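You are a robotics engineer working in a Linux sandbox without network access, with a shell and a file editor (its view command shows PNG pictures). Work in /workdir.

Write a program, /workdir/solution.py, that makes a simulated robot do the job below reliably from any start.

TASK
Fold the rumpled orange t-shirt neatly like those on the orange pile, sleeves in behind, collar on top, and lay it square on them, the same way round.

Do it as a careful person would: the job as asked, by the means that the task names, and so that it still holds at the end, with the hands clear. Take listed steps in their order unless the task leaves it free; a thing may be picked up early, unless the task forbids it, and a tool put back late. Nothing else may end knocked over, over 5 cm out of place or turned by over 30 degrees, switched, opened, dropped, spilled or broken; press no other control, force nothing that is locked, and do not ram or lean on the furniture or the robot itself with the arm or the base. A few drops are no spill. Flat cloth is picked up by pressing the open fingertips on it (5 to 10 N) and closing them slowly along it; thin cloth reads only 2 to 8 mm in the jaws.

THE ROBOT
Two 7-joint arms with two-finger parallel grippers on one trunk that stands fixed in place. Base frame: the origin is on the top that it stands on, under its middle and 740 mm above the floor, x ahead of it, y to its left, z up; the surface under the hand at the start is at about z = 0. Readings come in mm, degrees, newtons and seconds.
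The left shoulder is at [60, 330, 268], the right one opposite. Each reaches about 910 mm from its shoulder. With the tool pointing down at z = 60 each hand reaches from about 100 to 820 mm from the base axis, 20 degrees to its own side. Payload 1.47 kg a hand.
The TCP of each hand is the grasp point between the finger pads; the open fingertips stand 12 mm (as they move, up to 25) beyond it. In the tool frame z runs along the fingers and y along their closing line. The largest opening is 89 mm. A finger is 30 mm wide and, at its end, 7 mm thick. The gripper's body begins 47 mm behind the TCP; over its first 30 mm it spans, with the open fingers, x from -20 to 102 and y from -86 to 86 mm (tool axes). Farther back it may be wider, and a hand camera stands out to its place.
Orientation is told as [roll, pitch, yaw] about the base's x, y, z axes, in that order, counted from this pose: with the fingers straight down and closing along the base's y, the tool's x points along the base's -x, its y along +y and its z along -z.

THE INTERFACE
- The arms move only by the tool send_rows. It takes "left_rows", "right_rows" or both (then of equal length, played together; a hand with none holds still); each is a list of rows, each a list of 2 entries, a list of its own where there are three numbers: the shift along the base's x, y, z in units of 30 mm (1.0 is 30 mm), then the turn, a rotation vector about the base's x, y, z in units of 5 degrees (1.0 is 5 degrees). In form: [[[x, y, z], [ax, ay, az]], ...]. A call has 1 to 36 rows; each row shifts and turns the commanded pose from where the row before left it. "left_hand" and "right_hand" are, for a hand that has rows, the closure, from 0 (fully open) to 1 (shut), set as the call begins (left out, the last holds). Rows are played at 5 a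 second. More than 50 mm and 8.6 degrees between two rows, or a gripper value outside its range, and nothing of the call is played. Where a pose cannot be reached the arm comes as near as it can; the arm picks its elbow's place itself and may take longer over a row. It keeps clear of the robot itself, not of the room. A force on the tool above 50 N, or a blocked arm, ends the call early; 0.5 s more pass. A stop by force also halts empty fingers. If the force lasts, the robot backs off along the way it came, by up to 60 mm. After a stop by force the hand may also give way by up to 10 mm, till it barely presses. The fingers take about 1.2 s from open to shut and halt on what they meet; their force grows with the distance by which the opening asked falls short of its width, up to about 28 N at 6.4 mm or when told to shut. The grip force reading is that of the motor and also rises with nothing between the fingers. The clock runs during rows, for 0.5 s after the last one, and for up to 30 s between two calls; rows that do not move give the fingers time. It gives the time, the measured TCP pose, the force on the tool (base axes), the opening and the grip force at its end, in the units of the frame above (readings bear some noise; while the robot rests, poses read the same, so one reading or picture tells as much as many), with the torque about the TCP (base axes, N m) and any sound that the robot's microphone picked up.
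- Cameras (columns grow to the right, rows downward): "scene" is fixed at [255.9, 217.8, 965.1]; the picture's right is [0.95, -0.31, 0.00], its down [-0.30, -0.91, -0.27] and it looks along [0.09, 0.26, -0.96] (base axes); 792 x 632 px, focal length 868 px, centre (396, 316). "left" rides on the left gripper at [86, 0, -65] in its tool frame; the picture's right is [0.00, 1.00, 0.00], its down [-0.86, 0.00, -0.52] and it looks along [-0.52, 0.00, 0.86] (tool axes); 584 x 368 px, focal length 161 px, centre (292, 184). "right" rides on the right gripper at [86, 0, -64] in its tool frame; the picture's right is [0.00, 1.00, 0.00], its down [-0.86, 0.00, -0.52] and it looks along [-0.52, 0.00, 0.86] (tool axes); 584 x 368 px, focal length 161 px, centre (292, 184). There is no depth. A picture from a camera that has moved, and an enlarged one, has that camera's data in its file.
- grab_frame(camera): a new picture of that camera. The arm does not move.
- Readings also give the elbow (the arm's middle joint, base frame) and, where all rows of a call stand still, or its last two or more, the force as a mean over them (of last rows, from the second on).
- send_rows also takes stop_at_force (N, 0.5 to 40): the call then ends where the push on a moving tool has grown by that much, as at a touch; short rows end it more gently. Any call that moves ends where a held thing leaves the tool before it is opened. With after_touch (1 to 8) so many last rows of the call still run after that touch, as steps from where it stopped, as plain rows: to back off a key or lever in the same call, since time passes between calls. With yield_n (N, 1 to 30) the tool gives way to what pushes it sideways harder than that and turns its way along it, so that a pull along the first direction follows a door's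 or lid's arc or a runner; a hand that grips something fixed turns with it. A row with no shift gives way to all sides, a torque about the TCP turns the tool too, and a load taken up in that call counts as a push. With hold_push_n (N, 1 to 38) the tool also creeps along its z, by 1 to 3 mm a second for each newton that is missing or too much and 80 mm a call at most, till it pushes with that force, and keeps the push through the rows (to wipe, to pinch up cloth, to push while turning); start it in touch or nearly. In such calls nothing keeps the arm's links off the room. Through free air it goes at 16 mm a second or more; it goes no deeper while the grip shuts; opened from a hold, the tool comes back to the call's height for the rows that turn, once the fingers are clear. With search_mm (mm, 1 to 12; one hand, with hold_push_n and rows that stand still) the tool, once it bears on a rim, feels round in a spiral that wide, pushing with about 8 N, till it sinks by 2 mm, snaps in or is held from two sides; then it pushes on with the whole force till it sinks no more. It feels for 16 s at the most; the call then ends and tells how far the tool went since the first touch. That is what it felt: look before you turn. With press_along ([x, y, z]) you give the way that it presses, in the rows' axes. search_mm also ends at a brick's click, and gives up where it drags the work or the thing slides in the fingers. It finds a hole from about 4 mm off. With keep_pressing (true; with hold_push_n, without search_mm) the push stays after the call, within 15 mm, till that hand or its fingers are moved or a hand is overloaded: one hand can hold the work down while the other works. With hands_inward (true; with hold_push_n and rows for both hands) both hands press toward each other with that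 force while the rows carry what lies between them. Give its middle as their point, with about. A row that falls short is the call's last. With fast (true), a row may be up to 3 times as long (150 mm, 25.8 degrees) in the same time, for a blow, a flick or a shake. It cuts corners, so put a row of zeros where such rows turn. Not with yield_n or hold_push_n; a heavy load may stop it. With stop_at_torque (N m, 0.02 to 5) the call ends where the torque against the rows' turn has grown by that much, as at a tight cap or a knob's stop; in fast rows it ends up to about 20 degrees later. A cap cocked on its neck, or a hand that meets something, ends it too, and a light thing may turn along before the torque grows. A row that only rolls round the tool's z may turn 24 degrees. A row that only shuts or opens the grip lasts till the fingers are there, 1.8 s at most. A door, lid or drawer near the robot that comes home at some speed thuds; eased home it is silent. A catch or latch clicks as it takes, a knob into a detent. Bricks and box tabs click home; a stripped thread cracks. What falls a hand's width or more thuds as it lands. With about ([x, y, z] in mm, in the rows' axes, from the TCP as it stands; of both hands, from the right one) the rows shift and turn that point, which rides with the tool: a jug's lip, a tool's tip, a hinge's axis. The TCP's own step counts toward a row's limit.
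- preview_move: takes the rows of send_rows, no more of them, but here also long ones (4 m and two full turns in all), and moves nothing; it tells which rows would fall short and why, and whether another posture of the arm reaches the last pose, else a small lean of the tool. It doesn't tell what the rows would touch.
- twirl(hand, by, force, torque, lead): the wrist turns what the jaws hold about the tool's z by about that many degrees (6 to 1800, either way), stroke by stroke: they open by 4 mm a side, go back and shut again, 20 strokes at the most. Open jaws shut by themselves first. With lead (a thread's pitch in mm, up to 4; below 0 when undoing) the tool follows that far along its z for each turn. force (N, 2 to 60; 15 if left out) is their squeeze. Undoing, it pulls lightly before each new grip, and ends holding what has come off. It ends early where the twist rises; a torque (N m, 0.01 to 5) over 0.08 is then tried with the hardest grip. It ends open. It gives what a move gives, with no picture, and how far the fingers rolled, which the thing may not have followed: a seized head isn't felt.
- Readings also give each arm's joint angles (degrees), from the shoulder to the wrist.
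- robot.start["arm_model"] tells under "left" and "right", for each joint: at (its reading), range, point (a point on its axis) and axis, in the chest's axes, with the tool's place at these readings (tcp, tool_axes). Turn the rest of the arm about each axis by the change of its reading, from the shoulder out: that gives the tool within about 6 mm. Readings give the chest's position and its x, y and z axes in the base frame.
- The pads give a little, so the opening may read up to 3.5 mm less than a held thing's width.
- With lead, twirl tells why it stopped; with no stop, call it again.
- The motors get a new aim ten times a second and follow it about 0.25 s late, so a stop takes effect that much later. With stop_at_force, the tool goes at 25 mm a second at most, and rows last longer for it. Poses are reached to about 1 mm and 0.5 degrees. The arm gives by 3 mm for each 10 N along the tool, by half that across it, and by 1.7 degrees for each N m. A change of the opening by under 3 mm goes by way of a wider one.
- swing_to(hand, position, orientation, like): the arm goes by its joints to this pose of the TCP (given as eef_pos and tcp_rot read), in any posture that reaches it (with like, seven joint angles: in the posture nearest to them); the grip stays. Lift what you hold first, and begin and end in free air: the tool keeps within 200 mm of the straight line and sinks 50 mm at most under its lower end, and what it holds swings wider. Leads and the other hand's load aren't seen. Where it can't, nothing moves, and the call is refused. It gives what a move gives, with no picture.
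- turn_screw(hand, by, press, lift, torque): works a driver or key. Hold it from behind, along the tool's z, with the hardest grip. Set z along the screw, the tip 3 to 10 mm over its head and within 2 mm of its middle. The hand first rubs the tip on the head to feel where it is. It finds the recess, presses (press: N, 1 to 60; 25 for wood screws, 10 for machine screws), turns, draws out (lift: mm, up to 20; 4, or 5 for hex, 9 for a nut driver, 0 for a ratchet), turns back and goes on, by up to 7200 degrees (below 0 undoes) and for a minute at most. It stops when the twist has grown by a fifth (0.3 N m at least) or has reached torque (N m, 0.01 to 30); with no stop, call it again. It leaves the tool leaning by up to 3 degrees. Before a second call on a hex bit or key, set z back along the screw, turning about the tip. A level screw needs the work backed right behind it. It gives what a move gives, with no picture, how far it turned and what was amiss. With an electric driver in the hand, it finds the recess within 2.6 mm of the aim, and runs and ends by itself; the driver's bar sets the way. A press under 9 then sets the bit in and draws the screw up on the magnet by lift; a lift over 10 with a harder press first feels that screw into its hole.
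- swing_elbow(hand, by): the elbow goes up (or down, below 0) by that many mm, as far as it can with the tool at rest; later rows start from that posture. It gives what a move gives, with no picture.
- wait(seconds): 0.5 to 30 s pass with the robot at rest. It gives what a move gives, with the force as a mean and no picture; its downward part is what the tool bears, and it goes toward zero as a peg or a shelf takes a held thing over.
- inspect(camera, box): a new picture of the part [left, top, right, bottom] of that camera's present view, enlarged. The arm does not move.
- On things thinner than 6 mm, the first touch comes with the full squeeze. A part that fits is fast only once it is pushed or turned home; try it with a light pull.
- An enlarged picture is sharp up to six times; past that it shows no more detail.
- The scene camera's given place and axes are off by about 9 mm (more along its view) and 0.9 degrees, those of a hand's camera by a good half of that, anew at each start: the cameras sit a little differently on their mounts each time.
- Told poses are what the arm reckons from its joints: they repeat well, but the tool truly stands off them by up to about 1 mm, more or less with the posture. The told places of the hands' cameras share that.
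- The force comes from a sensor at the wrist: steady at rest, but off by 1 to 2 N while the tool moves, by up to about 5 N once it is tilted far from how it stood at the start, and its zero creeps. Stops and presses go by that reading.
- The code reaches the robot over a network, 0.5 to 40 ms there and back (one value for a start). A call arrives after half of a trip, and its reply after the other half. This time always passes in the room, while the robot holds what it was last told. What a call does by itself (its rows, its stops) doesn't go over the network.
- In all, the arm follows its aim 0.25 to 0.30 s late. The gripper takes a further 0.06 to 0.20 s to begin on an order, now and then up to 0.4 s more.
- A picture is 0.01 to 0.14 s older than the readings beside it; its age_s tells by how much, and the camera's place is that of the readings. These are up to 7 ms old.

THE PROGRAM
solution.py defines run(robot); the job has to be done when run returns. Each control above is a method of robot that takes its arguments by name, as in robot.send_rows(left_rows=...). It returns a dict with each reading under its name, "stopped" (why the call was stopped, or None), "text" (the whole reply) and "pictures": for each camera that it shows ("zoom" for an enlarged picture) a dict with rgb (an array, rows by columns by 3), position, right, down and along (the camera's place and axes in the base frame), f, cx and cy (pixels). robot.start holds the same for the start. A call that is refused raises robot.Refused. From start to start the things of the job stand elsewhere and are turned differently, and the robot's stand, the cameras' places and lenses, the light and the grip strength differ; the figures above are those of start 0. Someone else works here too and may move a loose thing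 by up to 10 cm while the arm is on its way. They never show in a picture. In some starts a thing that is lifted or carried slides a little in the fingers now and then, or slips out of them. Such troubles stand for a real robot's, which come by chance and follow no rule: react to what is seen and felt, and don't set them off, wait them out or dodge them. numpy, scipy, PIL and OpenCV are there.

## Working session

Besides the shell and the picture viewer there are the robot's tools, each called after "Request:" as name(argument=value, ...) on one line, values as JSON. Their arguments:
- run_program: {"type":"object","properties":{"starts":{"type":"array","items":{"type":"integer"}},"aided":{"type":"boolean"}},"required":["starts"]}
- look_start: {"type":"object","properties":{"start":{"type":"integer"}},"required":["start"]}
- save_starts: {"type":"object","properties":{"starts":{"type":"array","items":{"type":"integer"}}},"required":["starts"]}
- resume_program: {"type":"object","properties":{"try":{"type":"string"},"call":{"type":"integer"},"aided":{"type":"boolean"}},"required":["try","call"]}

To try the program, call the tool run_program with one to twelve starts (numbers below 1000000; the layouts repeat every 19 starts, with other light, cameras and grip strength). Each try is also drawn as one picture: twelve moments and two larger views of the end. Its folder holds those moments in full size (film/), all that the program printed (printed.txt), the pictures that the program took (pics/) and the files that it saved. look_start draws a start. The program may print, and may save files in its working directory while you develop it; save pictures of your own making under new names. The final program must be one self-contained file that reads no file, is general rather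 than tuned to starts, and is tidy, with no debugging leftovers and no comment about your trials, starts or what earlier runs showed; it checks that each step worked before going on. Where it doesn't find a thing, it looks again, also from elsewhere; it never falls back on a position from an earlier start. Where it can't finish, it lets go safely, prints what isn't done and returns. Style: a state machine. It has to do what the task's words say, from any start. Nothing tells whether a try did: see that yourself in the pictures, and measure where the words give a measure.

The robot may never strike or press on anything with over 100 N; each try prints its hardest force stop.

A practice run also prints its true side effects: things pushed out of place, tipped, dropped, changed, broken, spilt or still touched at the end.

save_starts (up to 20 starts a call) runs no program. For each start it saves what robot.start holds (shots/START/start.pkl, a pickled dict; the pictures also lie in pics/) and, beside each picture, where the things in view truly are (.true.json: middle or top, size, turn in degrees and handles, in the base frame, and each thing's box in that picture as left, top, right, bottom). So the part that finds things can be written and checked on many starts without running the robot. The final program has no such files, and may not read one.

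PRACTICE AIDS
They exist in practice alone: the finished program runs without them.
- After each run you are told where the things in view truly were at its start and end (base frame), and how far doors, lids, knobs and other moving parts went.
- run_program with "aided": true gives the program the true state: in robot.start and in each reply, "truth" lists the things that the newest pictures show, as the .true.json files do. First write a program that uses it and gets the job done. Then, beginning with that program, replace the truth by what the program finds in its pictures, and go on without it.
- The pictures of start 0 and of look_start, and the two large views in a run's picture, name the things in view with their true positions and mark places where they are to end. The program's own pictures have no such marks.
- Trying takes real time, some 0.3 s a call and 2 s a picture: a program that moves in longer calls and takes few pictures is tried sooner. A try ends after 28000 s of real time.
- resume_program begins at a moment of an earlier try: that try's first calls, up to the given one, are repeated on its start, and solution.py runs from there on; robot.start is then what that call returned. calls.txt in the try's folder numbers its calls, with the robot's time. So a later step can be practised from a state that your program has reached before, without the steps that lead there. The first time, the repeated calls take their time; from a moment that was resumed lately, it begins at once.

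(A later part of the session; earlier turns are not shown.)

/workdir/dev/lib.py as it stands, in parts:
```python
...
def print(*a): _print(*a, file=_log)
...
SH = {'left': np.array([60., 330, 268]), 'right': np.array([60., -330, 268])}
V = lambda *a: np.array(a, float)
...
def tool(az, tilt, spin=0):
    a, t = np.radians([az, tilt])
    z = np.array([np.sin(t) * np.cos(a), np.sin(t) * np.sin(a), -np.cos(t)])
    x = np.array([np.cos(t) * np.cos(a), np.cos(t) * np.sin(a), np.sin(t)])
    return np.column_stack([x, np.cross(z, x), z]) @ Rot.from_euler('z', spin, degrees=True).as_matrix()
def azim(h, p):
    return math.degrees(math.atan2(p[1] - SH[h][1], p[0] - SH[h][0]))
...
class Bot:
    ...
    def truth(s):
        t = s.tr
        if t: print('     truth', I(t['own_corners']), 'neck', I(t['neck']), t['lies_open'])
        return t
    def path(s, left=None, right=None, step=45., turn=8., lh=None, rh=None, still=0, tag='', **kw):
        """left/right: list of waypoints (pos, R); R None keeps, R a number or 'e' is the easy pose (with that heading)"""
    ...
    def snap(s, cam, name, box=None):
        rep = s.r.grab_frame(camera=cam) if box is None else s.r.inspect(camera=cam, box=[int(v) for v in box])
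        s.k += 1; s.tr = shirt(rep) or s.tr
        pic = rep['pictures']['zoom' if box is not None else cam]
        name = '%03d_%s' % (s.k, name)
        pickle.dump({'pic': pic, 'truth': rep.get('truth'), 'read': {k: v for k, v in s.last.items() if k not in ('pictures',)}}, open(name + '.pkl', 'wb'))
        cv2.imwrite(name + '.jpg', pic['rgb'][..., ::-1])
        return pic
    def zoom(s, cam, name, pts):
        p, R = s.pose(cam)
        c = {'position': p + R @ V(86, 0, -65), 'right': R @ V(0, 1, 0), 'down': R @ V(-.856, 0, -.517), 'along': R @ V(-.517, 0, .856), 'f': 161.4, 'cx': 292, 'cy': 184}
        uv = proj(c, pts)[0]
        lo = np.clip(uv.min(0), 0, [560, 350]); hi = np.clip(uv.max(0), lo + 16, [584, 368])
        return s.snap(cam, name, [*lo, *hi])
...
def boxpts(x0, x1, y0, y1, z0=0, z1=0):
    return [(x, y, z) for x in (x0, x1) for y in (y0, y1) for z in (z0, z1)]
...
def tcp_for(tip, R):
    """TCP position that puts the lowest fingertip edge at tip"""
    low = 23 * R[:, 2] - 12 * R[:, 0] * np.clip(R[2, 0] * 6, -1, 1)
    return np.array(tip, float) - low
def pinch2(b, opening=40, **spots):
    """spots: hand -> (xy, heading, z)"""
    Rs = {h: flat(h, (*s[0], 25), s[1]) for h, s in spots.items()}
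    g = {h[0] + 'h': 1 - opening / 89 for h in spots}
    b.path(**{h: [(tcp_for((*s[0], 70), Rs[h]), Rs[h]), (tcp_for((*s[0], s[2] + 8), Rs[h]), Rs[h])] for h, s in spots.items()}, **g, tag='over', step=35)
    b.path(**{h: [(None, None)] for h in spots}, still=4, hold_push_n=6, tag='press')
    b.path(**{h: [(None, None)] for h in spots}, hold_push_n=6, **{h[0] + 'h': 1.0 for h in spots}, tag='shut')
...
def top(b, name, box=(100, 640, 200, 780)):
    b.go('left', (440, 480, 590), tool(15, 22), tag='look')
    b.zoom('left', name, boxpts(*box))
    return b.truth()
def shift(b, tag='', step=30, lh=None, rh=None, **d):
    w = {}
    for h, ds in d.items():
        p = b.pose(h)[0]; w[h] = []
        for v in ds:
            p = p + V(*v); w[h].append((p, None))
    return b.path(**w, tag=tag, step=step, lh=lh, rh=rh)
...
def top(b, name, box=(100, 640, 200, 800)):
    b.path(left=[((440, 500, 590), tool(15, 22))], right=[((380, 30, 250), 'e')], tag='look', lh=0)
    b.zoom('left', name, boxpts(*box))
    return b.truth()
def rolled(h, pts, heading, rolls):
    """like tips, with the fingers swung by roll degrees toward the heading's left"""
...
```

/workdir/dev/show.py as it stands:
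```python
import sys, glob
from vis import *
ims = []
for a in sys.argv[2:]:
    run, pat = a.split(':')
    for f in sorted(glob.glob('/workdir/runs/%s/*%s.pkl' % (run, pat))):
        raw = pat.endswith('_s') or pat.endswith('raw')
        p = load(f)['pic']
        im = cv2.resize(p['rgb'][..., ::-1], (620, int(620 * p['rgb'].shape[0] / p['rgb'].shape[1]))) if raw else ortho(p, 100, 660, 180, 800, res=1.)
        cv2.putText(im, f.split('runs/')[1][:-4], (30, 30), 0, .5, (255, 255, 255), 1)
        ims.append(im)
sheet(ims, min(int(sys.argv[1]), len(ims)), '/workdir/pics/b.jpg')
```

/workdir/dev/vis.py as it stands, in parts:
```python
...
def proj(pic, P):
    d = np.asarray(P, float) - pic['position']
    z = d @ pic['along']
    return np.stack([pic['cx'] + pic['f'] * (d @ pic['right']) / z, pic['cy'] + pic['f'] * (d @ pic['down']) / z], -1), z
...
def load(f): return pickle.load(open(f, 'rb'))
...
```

View /workdir/pics/b.jpg

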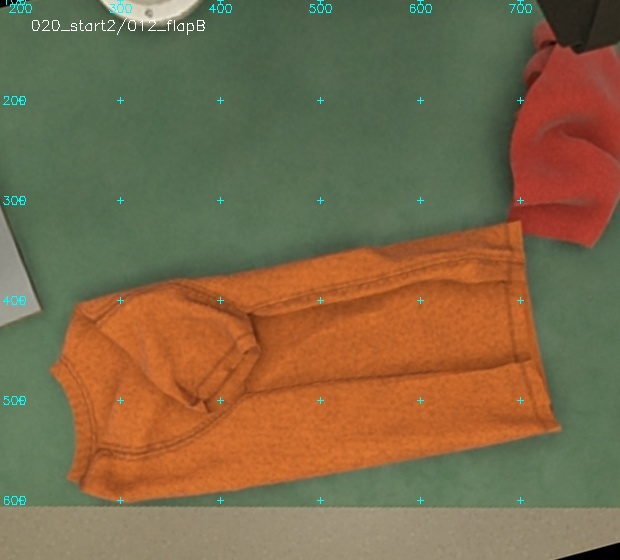

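```bash
cd /workdir/dev; cat >> lib.py <<'EOF'
def lean_for(h, tip, heading, dmax=612):
    """least lean, toward the shoulder's azimuth, that reaches the tip; closing line about across the heading"""
    az = np.radians(azim(h, tip)); k = V(np.sin(az), -np.cos(az), 0)
    for t in range(0, 80, 2):
        R = Rot.from_rotvec(k * t, degrees=True).as_matrix() @ tool(heading, 0); z = R[:, 2]
        q = V(*tip) - 270 * z - SH[h]; n = q - z * (q @ z)
        if np.linalg.norm(q - 76 * n / np.linalg.norm(n)) < dmax: break
    return R
def free(h, pts, heading):
    out = []
    for p in pts:
        R = lean_for(h, p, heading); out.append((V(*p) - 23 * R[:, 2], R))
    return out
EOF
cat > e16.py <<'EOF'
def run(robot):
    b = Bot(robot)
    b.path(left=[((560, 400, 300), tool(10, 0)), ((580, 290, 150), tool(10, 0))], right=[((400, 100, 200), tool(130, 0)), ((410, 240, 150), tool(190, 0))])
    pinch2(b, opening=44, left=((578, 274), 10, 0), right=((417, 261), 190, 0))
    b.truth()
    a = np.radians(95); ax = V(np.cos(a), np.sin(a), 0); d = V(ax[1], -ax[0], 0); c = V(497, 267, 0); w = 82
    pts = [c - 30 * ax + V(0, 0, 60), c - 120 * ax + V(0, 0, 110), c - 300 * ax + V(0, 0, 130), c - 260 * ax + V(0, 0, 170), c - 70 * ax + V(0, 0, 235)]
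    b.path(left=free('left', [p + w * d for p in pts[:3]], 5), right=free('right', [p - w * d for p in pts[:3]], 185), tag='pull', step=25)
    b.truth(); b.snap('scene', 's')
    b.path(left=free('left', [p + w * d for p in pts[3:]], 5), right=free('right', [p - w * d for p in pts[3:]], 185), tag='up', step=25)
    t = b.truth(); b.snap('scene', 's'); b.snap('left', 'l_raw'); b.snap('right', 'r_raw')
    hem = np.mean(t['own_corners'][:2], 0) + 10 * ax + 13 * d; hem[2] = 0
    e = hem - 25 * ax; print('end', e)
    pts = [e - 110 * ax + V(0, 0, 140), e - 25 * ax + V(0, 0, 55), e + V(0, 0, 28)]
    b.path(left=rolled('left', [p + w * d for p in pts], 5, [-10, -20, -25]), right=free('right', [p - w * d for p in pts], 185), tag='over', step=25)
    b.truth(); b.snap('scene', 's')
    b.path(left=[(None, None)], right=[(None, None)], lh=0.72, rh=0.72)
    shift(b, left=[20 * ax + V(0, 0, 5), (0, 10, 70)], right=[20 * ax + V(0, 0, 15), (0, 0, 70)])
    b.path(left=[((540, 480, 300), tool(10, 0))], right=[((380, 200, 200), tool(120, 0))])
    top(b, 'half', (250, 640, 120, 560))
EOF
cat lib.py e16.py > ../solution.py; sed -i 's/ortho(p, 100, 660, 180, 800, res=1.)/ortho(p, 100, 660, 130, 800, res=1.)/' show.py
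```

```text
(no output)
```

Request:
resume_program(try="020_start2", call=70, aided=true)

```text
start 2: the program ran to its end; ended at 187 s after 17 calls; force stops 0; side effects: none; picture: runs/021_start2/film.png
truly, at the start (base frame, mm): orange t-shirt middle [392.0, 481.0, 35.0], its own corners (two of the hem, then the upper outer ends) [[397.0, 562.0, 2.0], [415.0, 486.0, 1.0], [294.0, 464.0, 1.0], [465.0, 542.0, 3.0]], the middle of its top edge [339.0, 390.0, 2.0], 17% lying open; folded orange t-shirt middle [315.0, 50.0, 40.0], turned 113.0 degrees; folded orange t-shirt middle [307.0, 40.0, 19.0], turned 110.0 degrees; shirt board middle [311.0, 45.0, 5.0], turned 112.0 degrees
truly, at the end (base frame, mm): orange t-shirt middle [510.0, 262.0, 16.0], its own corners (two of the hem, then the upper outer ends) [[449.0, 367.0, 13.0], [539.0, 367.0, 7.0], [496.0, 275.0, 11.0], [409.0, 238.0, 11.0]], the middle of its top edge [533.0, 381.0, 9.0], 27% lying open; folded orange t-shirt middle [315.0, 50.0, 40.0], turned 113.0 degrees; folded orange t-shirt middle [307.0, 40.0, 19.0], turned 110.0 degrees; shirt board middle [311.0, 45.0, 5.0], turned 112.0 degrees
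```

```bash
cd /workdir/dev; cat ../runs/021_start2/log.txt | cut -c1-220; python3 show.py 3 021_start2:_s 021_start2:raw 021_start2:half; tail -1 ../runs/021_start2/calls.txt
```

```text
#1 3r 158.0s  | L [581, 290, 148] F[0.2, -0.3, 0.5] w88.8 ex184 | R [411, 241, 151] F[0.5, -0.1, -0.1] w22.1 ex249
#2 10r 160.2s over | L [578, 273, 32] F[0.4, 0.3, 0.4] w43.9 ex235 | R [418, 261, 31] F[0.4, 0.1, 0.4] w43.9 ex258
#3 18r 161.8s press | L [579, 273, 27] F[-0.5, -0.2, 5.2] w44.4 ex238 | R [418, 263, 27] F[-0.3, 0.3, 5.9] w44.4 ex257
#4 57r 167.3s shut | L [580, 274, 29] F[-1.0, 1.9, 7.1] w3.7 ex237 | R [419, 263, 29] F[0.4, 1.1, 5.9] w3.9 ex258
     truth [[378, 689, 15], [472, 699, 6], [426, 312, 7], [501, 366, 19]] neck [519, 260, 17] 0.53
#5 85r 171.8s pull | L [604, -24, 149] F[0.1, 0.3, 0.4] w3.7 ex252 | R [441, -40, 148] F[0.7, 0.0, -0.1] w2.3 ex161
     truth [[453, 363, 12], [540, 365, 6], [456, -4, 69], [535, 38, 49]] neck [542, -41, 135] 0.47
#7 113r 175.6s up | L [585, 202, 258] F[-0.2, 0.3, 0.4] w3.7 ex170 | R [422, 190, 258] F[0.9, -0.1, -0.3] w2.3 ex236
     truth [[453, 363, 12], [540, 365, 7], [479, 200, 118], [396, 232, 60]] neck [523, 188, 246] 0.27
end [510.75786722 350.19010418   0.        ]
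#11 138r 178.9s over | L [592, 368, 49] F[-0.5, 0.0, 0.6] w3.7 ex245 | R [426, 337, 50] F[1.5, -0.2, 1.0] w2.3 ex251
     truth [[449, 366, 15], [539, 367, 6], [496, 277, 11], [409, 239, 11]] neck [528, 340, 42] 0.27
#13 150r 180.9s  | L [592, 368, 49] F[0.4, 0.4, 0.5] w24.4 ex245 | R [426, 337, 50] F[0.9, 0.2, 0.8] w25.3 ex251
#14 159r 182.5s  | L [589, 399, 124] F[0.6, 0.2, 0.4] w24.4 ex217 | R [424, 357, 136] F[1.1, 0.4, 0.5] w25.3 ex229
#15 163r 184.8s  | L [540, 479, 300] F[0.5, 0.1, 0.0] w24.4 ex135 | R [380, 199, 199] F[0.3, 0.0, 0.0] w25.3 ex217
#16 165r 187.2s look | L [441, 500, 590] F[0.7, 0.1, 0.5] w88.8 ex42 | R [381, 30, 251] F[0.5, -0.2, 0.2] w25.3 ex102
     truth [[449, 367, 13], [539, 367, 7], [496, 275, 11], [409, 238, 11]] neck [533, 381, 9] 0.27
87 187.2 s inspect
```

View /workdir/pics/b.jpg

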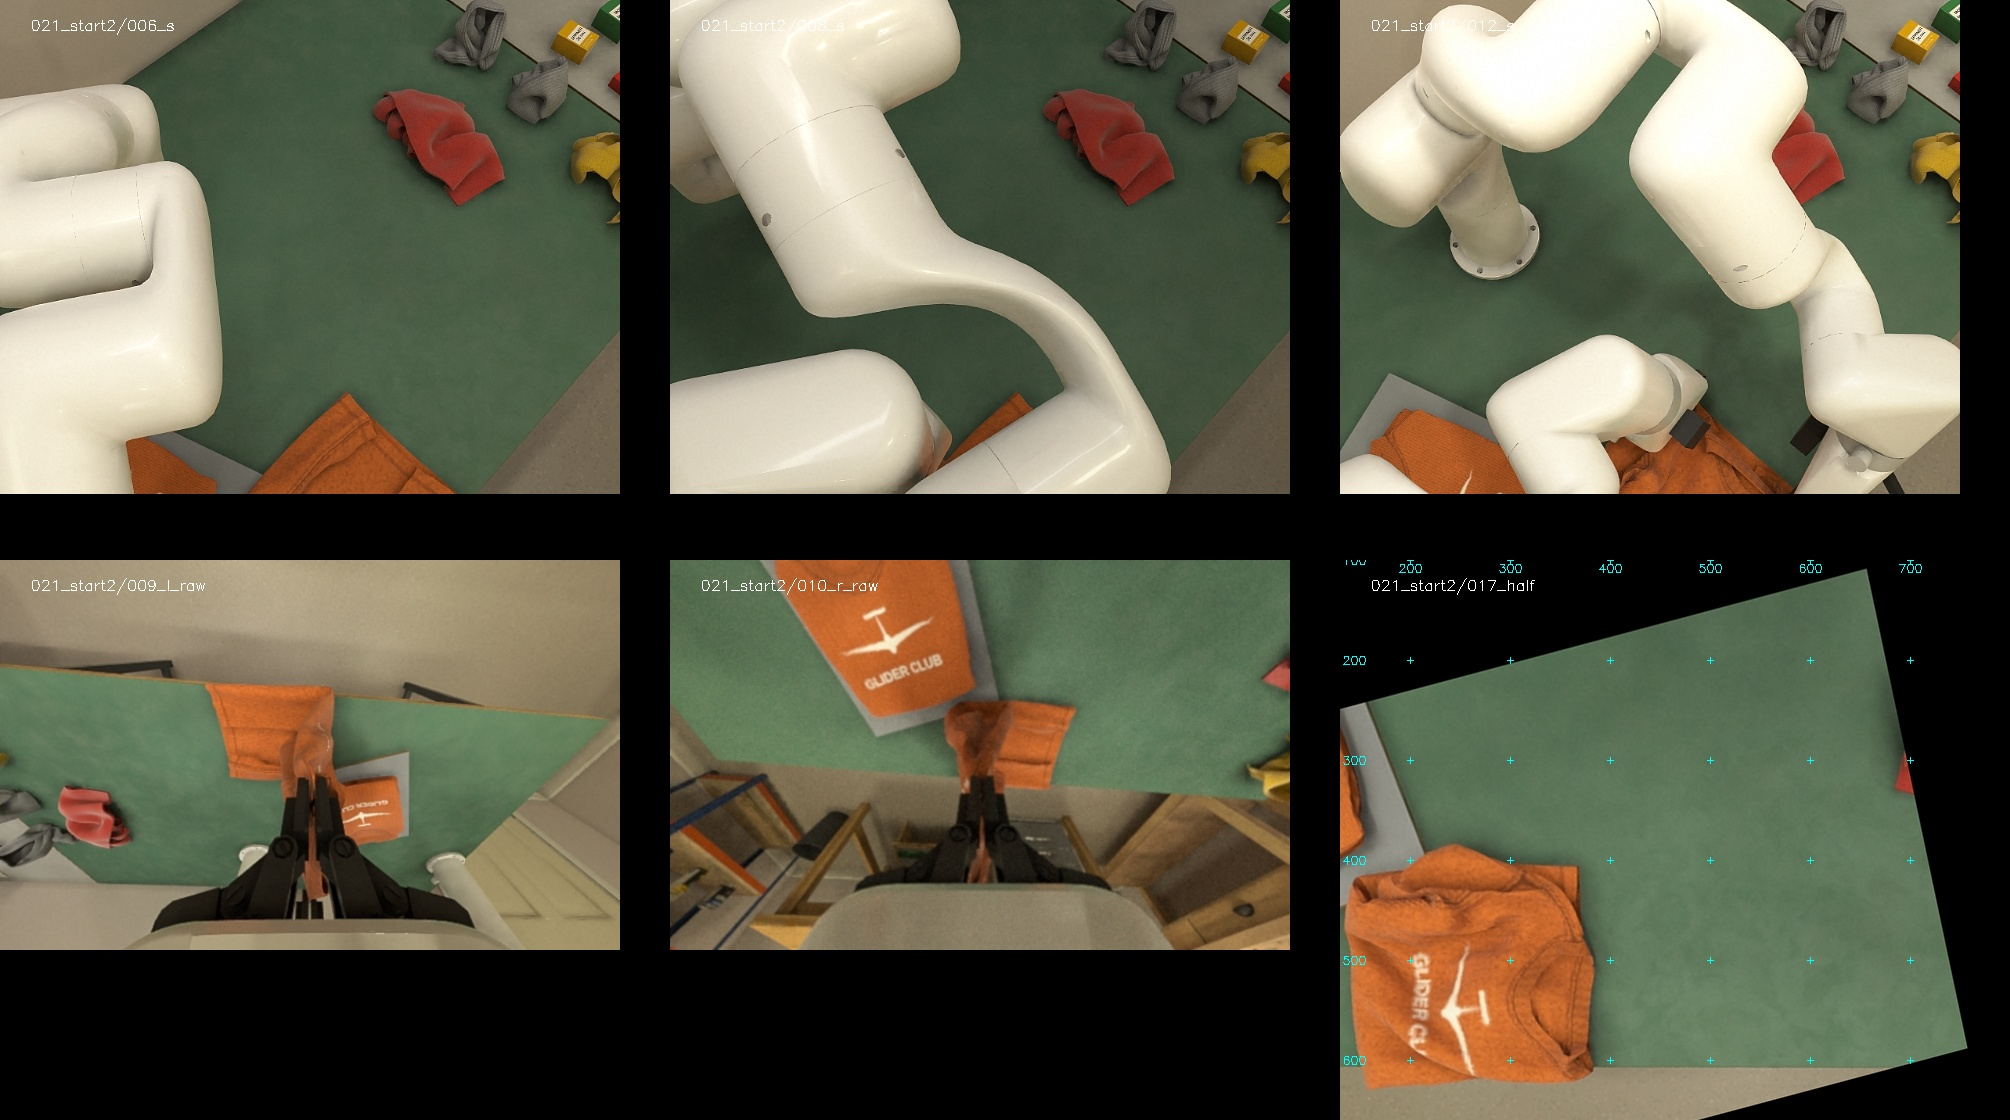

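```bash
cd /workdir/dev; cat > e17.py <<'EOF'
def ori2(h, pts, heading, tilt):
    R = tool(heading, tilt)
    return [(tcp_for(p, R), R) for p in pts]
def run(robot):
    b = Bot(robot)
    b.path(left=[((560, 400, 300), tool(10, 0)), ((580, 290, 150), tool(10, 0))], right=[((400, 100, 200), tool(30, 10)), ((410, 250, 150), tool(10, 16))])
    b.path(left=ori2('left', [(577, 282, 70), (577, 282, 14)], 10, 0), right=ori2('right', [(420, 273, 70), (420, 273, 14)], 10, 16), lh=1 - 52 / 89, rh=1 - 52 / 89, tag='over')
    b.path(left=[(None, None)], right=[(None, None)], still=6, hold_push_n=6, tag='press')
    b.path(left=[(None, None)], right=[(None, None)], hold_push_n=6, lh=1., rh=1., tag='shut')
    b.truth()
    def pose(c, a, tl=0, tr=16):
        d = V(np.cos(np.radians(a)), np.sin(np.radians(a)), 0); c = V(*c)
        return ori2('left', [c + 80 * d], min(a, 100), tl), ori2('right', [c - 80 * d], a, tr)
    def way(*ps, **kw):
        ps = [pose(*p) for p in ps]
        b.path(left=[p[0][0] for p in ps], right=[p[1][0] for p in ps], **kw)
    way(((495, 300, 100), 10), ((460, 300, 400), 10, 10, 30), ((430, 200, 520), 40, 10, 30), tag='lift', step=30)
    b.truth(); b.snap('left', 'l_raw'); b.snap('right', 'r_raw')
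    d = V(np.cos(np.radians(23)), np.sin(np.radians(23)), 0); c = V(315, 50, 0); Z = V(0, 0, 1)
    way((c + 520 * Z, 90, -10, 25), (c - 120 * d + 510 * Z, 113, -10, 25), tag='carry', step=30)
    b.truth(); b.snap('left', 'l_raw'); b.snap('right', 'r_raw')
    way((c - 120 * d + 485 * Z, 113, -10, 25), (c + 112 * d + 260 * Z, 113), tag='lay', step=25)
    b.truth(); b.snap('left', 'l_raw'); b.snap('right', 'r_raw')
    way((c + 0 * d + 135 * Z, 113), (c - 70 * d + 78 * Z, 113), tag='over', step=25)
    b.path(left=[(None, None)], right=[(None, None)], lh=0.7, rh=0.7)
    shift(b, left=[-25 * d + 3 * Z, (0, 0, 80)], right=[-25 * d + 3 * Z, (0, 0, 80)])
    b.path(left=[((400, 300, 300), tool(30, 0))], right=[((370, 10, 330), tool(45, 22))], rh=0)
    b.zoom('right', 'end_raw', boxpts(130, 520, -140, 240, 0, 60)); b.truth()
EOF
cat lib.py e17.py > ../solution.py
```

```text
(no output)
```

Request:
resume_program(try="020_start2", call=70, aided=true)

```text
start 2: the program ran to its end; ended at 186 s after 18 calls; force stops 0; side effects: none; picture: runs/022_start2/film.png
truly, at the start (base frame, mm): orange t-shirt middle [392.0, 481.0, 35.0], its own corners (two of the hem, then the upper outer ends) [[397.0, 562.0, 2.0], [415.0, 486.0, 1.0], [294.0, 464.0, 1.0], [465.0, 542.0, 3.0]], the middle of its top edge [339.0, 390.0, 2.0], 17% lying open; folded orange t-shirt middle [315.0, 50.0, 40.0], turned 113.0 degrees; folded orange t-shirt middle [307.0, 40.0, 19.0], turned 110.0 degrees; shirt board middle [311.0, 45.0, 5.0], turned 112.0 degrees
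truly, at the end (base frame, mm): orange t-shirt middle [295.0, 32.0, 64.0], its own corners (two of the hem, then the upper outer ends) [[191.0, -76.0, 21.0], [156.0, 38.0, 17.0], [341.0, 17.0, 69.0], [319.0, 52.0, 61.0]], the middle of its top edge [253.0, 35.0, 80.0], 27% lying open; folded orange t-shirt middle [314.0, 50.0, 40.0], turned 113.0 degrees; folded orange t-shirt middle [307.0, 40.0, 19.0], turned 110.0 degrees; shirt board middle [311.0, 45.0, 5.0], turned 112.0 degrees
```

```bash
cd /workdir/dev; cat ../runs/022_start2/log.txt | cut -c1-220; python3 show.py 3 022_start2:raw; tail -1 ../runs/022_start2/calls.txt
```

```text
#1 2r 157.6s  | L [580, 291, 151] F[0.5, -0.2, 0.5] w88.8 ex183 | R [411, 251, 152] F[0.3, 0.4, 0.1] w22.1 ex201
#2 5r 159.1s over | L [577, 282, 37] F[0.5, 0.3, 0.3] w51.5 ex232 | R [425, 274, 39] F[0.6, 0.5, 0.0] w52.0 ex220
#3 15r 161.1s press | L [578, 282, 26] F[-0.9, 0.0, 5.6] w52.0 ex237 | R [429, 276, 28] F[-0.6, 0.4, 5.2] w52.4 ex222
#4 33r 163.7s shut | L [579, 282, 29] F[-0.9, 0.3, 6.5] w5.3 ex236 | R [430, 276, 30] F[0.6, 1.9, 6.2] w4.4 ex223
     truth [[381, 686, 12], [472, 697, 6], [428, 308, 6], [504, 365, 19]] neck [512, 264, 2] 0.51
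#5 64r 168.8s lift | L [544, 313, 421] F[-2.6, 0.1, 0.3] w3.9 ex103 | R [380, 283, 411] F[3.6, 1.6, -0.4] w4.4 ex139
     ! right hand out of reach, approached as far as the arm can: row 15 (row 15: the arm is stretched; short by 10.0 mm and 0.0 degrees)
     truth [[408, 393, 12], [494, 402, 4], [415, 294, 317], [467, 325, 314]] neck [477, 292, 385] 0.14
#8 94r 173.5s carry | L [175, 70, 535] F[0.4, 0.3, 0.2] w3.9 ex32 | R [234, -70, 535] F[0.9, -0.4, 0.6] w4.4 ex3
     truth [[171, -68, 82], [113, 1, 86], [209, -45, 425], [190, 5, 430]] neck [209, 12, 499] 0.1
#11 127r 177.3s lay | L [388, 167, 283] F[0.4, -0.3, 0.4] w3.9 ex51 | R [447, 25, 285] F[0.6, 0.4, 0.6] w4.4 ex123
     truth [[192, -76, 26], [157, 37, 18], [421, 47, 172], [393, 90, 178]] neck [420, 106, 247] 0.32
#14 160r 180.9s over | L [220, 97, 102] F[1.2, -0.3, 1.1] w3.9 ex57 | R [279, -46, 103] F[1.2, 0.6, 1.6] w4.4 ex57
#15 167r 182.1s  | L [220, 97, 102] F[0.1, 0.1, 1.1] w26.9 ex57 | R [279, -46, 102] F[0.7, 0.2, 0.9] w26.5 ex57
#16 175r 183.5s  | L [196, 86, 184] F[0.3, 0.4, 0.4] w26.9 ex41 | R [256, -56, 186] F[0.6, -0.2, 0.5] w26.5 ex3
#17 181r 185.8s  | L [401, 301, 300] F[0.3, 0.0, 0.4] w26.9 ex65 | R [371, 10, 330] F[0.7, 0.5, 0.6] w88.3 ex2
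     truth [[191, -76, 21], [156, 38, 17], [341, 17, 69], [319, 52, 61]] neck [253, 35, 80] 0.27
88 185.9 s inspect
```

View /workdir/pics/b.jpg

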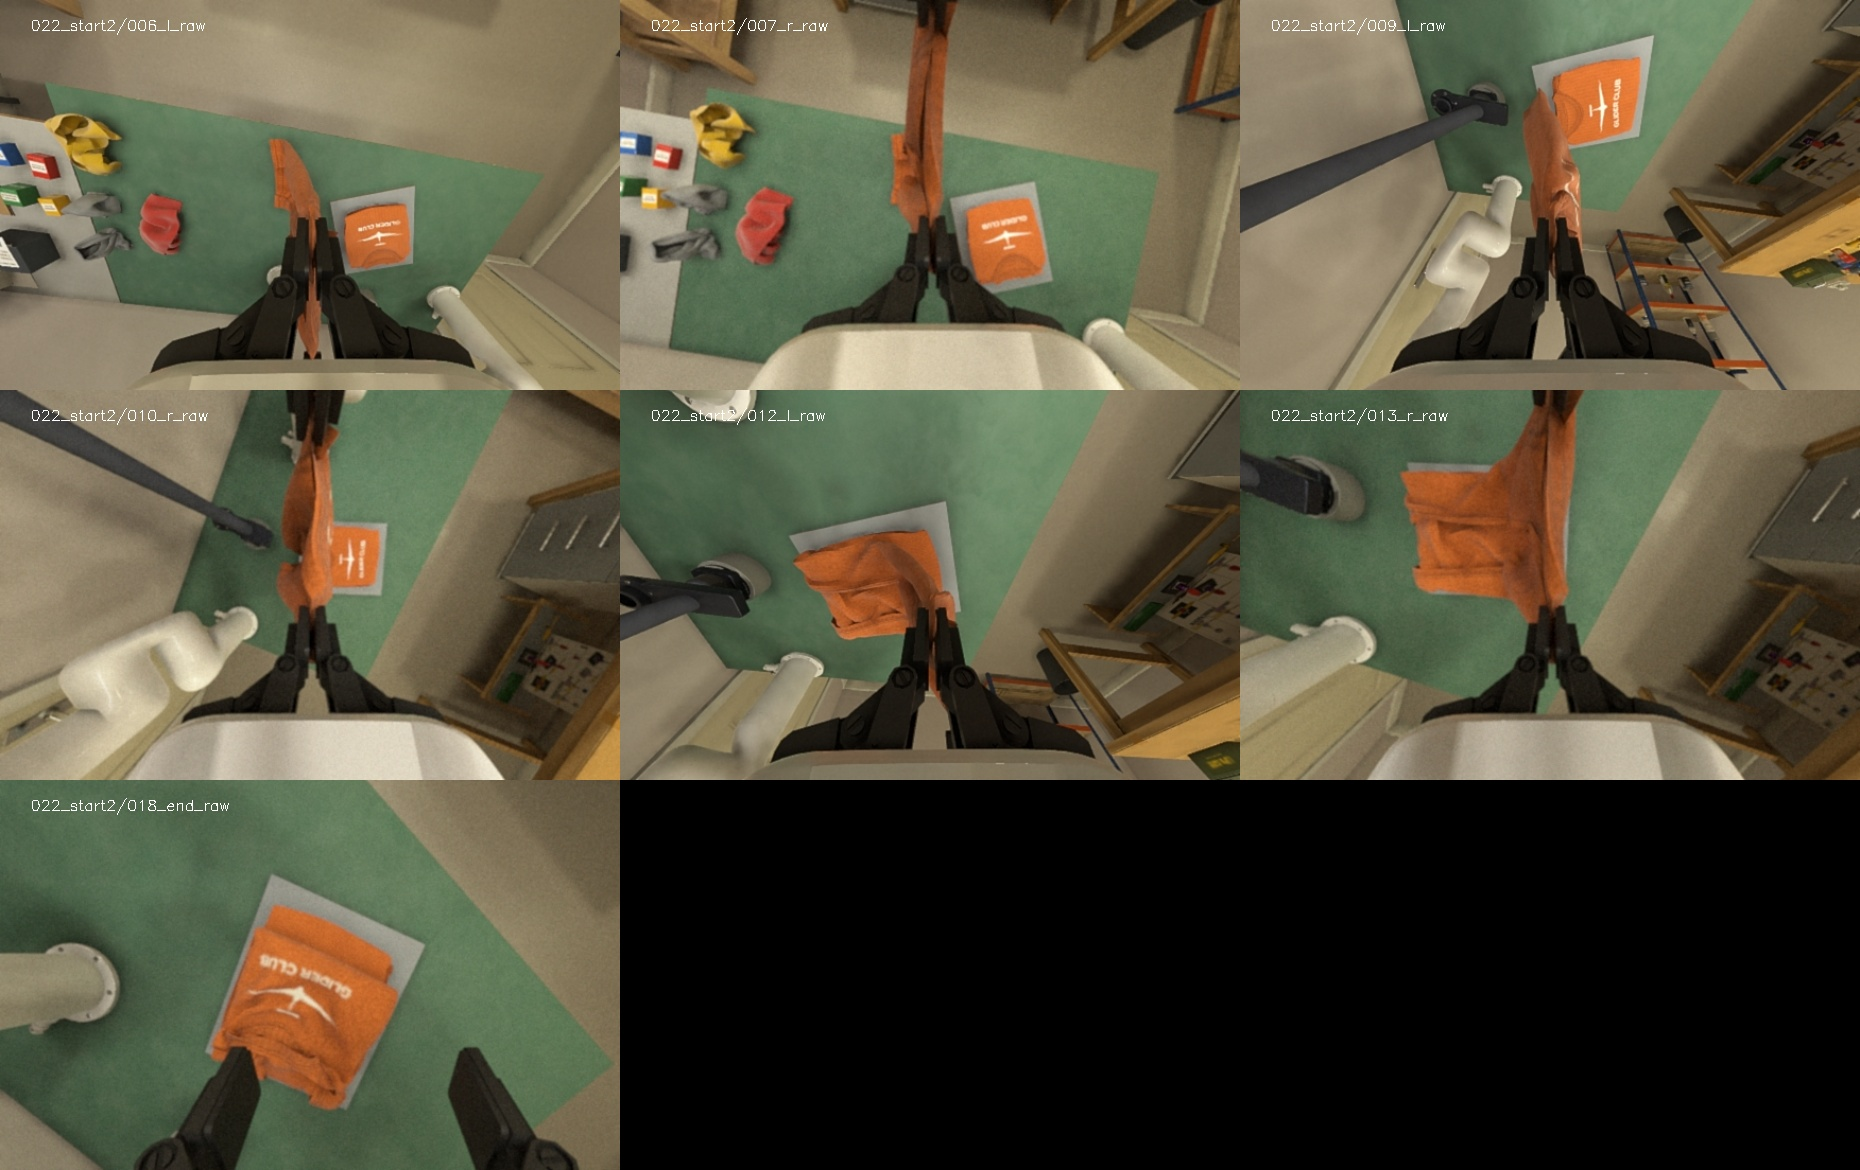

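```bash
cd /workdir/dev; cat > /tmp/col.py <<'EOF'
import pickle,numpy as np,cv2,sys
sys.path.insert(0,'/workdir/dev')
from vis import proj
for s in range(19):
    st=pickle.load(open('/workdir/shots/%d/start.pkl'%s,'rb'))
    m=st['arm_model']['left']
    line='%2d sh%s L%s R%s'%(s,np.round(np.array(m['point'][1])+st['chest position']).astype(int),np.round(st['left_eef_pos']).astype(int),np.round(st['right_eef_pos']).astype(int))
    p=st['pictures']['left']; im=cv2.GaussianBlur(p['rgb'],(0,0),1.2)
    for name,P in (('heap',(370,480,90)),('red',(250,740,40)),('tab',(230,560,0)),('yel',(470,860,30))):
        uv=proj(p,P)[0].astype(int)
        try: line+=' %s%s'%(name,im[uv[1],uv[0]])
        except: pass
    print(line,'f%.0f'%p['f'])
print(st.keys()); print(p.keys()); print(st['arm_model']['left']['point'])
EOF
python3 /tmp/col.py; python3 -c "import cv2; print(cv2.__version__)"
```

```text
 0 sh[ 60 330 268] L[373 550 355] R[462   5 346] heap[195 100  44] red[132  43  32] tab[ 91 111  83] yel[134  99  25] f161
 1 sh[ 60 330 268] L[389 406 289] R[455  76 278] heap[191 101  45] red[190  73  59] tab[ 99 127  97] yel[126  96  25] f161
 2 sh[ 60 330 268] L[335 466 376] R[386  65 288] heap[190  99  45] red[186  66  52] tab[ 95 116  89] yel[97 72 18] f161
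 3 sh[ 60 330 268] L[398 502 268] R[386  69 356] heap[151  81  37] red[157  58  44] tab[ 80 105  81] yel[182 156  73] f161
 4 sh[ 60 330 268] L[356 533 318] R[389  44 322] heap[201 102  45] red[160  62  50] tab[ 92 112  83] yel[140 105  27] f161
 5 sh[ 60 330 268] L[406 507 368] R[462  18 358] heap[174  94  44] red[157  58  48] tab[73 96 76] yel[118  95  29] f161
 6 sh[ 60 330 268] L[389 441 327] R[390  30 303] heap[168  86  36] red[160  55  42] tab[ 78 100  75] yel[121  96  37] f161
 7 sh[ 60 330 268] L[360 503 376] R[463   5 362] heap[210 107  47] red[191  64  51] tab[110 131 100] yel[190 148  63] f161
 8 sh[ 60 330 268] L[322 409 373] R[389  47 294] heap[166  92  42] red[149  63  54] tab[ 79 106  82] yel[106  88  26] f161
 9 sh[ 60 330 268] L[342 521 376] R[389  44 357] heap[158  82  36] red[134  46  36] tab[ 98 124  95] yel[140 110  32] f161
10 sh[ 60 330 268] L[366 493 370] R[463   6 362] heap[178  92  40] red[163  63  49] tab[ 98 121  90] yel[134 103  26] f161
11 sh[ 60 330 268] L[436 450 373] R[385  68 308] heap[196 106  50] red[186  67  55] tab[ 99 128 104] yel[161 131  49] f161
12 sh[ 60 330 268] L[422 482 276] R[384  76 310] heap[154  74  30] red[171  68  55] tab[82 98 71] yel[110  79  22] f161
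13 sh[ 60 330 268] L[430 476 282] R[390  34 358] heap[127  62  26] red[144  49  36] tab[115 109  86] yel[143 114  31] f161
14 sh[ 60 330 268] L[382 465 321] R[462  27 315] heap[203 103  46] red[204  76  59] tab[101 122  91] yel[153 117  32] f161
15 sh[ 60 330 268] L[370 475 360] R[391  20 367] heap[168  88  41] red[130  48  41] tab[ 80 103  82] yel[125 100  28] f161
16 sh[ 60 330 268] L[427 468 323] R[385  70 356] heap[147  78  34] red[154  55  43] tab[ 77 102  80] yel[133 109  35] f161
17 sh[ 60 330 268] L[394 529 370] R[388  58 337] heap[218 111  49] red[210  72  55] tab[ 93 110  79] yel[174 135  55] f161
18 sh[ 60 330 268] L[387 500 311] R[388  49 349] heap[175  92  41] red[171  60  47] tab[ 83 103  80] yel[98 72 14] f161
dict_keys(['stopped', 'text', 'clock', 'left_eef_pos', 'left_tcp_rot', 'left_contact_force', 'left_torque', 'left_gripper_width', 'left_finger_force', 'left_joint angles', 'left_elbow', 'right_eef_pos', 'right_tcp_rot', 'right_contact_force', 'right_torque', 'right_gripper_width', 'right_finger_force', 'right_joint angles', 'right_elbow', 'chest position', 'chest axes', 'pictures', 'arm_model'])
dict_keys(['position', 'right', 'down', 'along', 'f', 'cx', 'cy', 'age_s', 'rgb'])
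[[60.0, 330.0, 0.0], [60.0, 330.0, 0.0], [0.6, 222.9, 266.2], [42.2, 248.3, 285.7], [327.3, 453.2, 290.4], [327.3, 453.2, 290.4], [387.0, 500.2, 193.4]]
4.12.0
```

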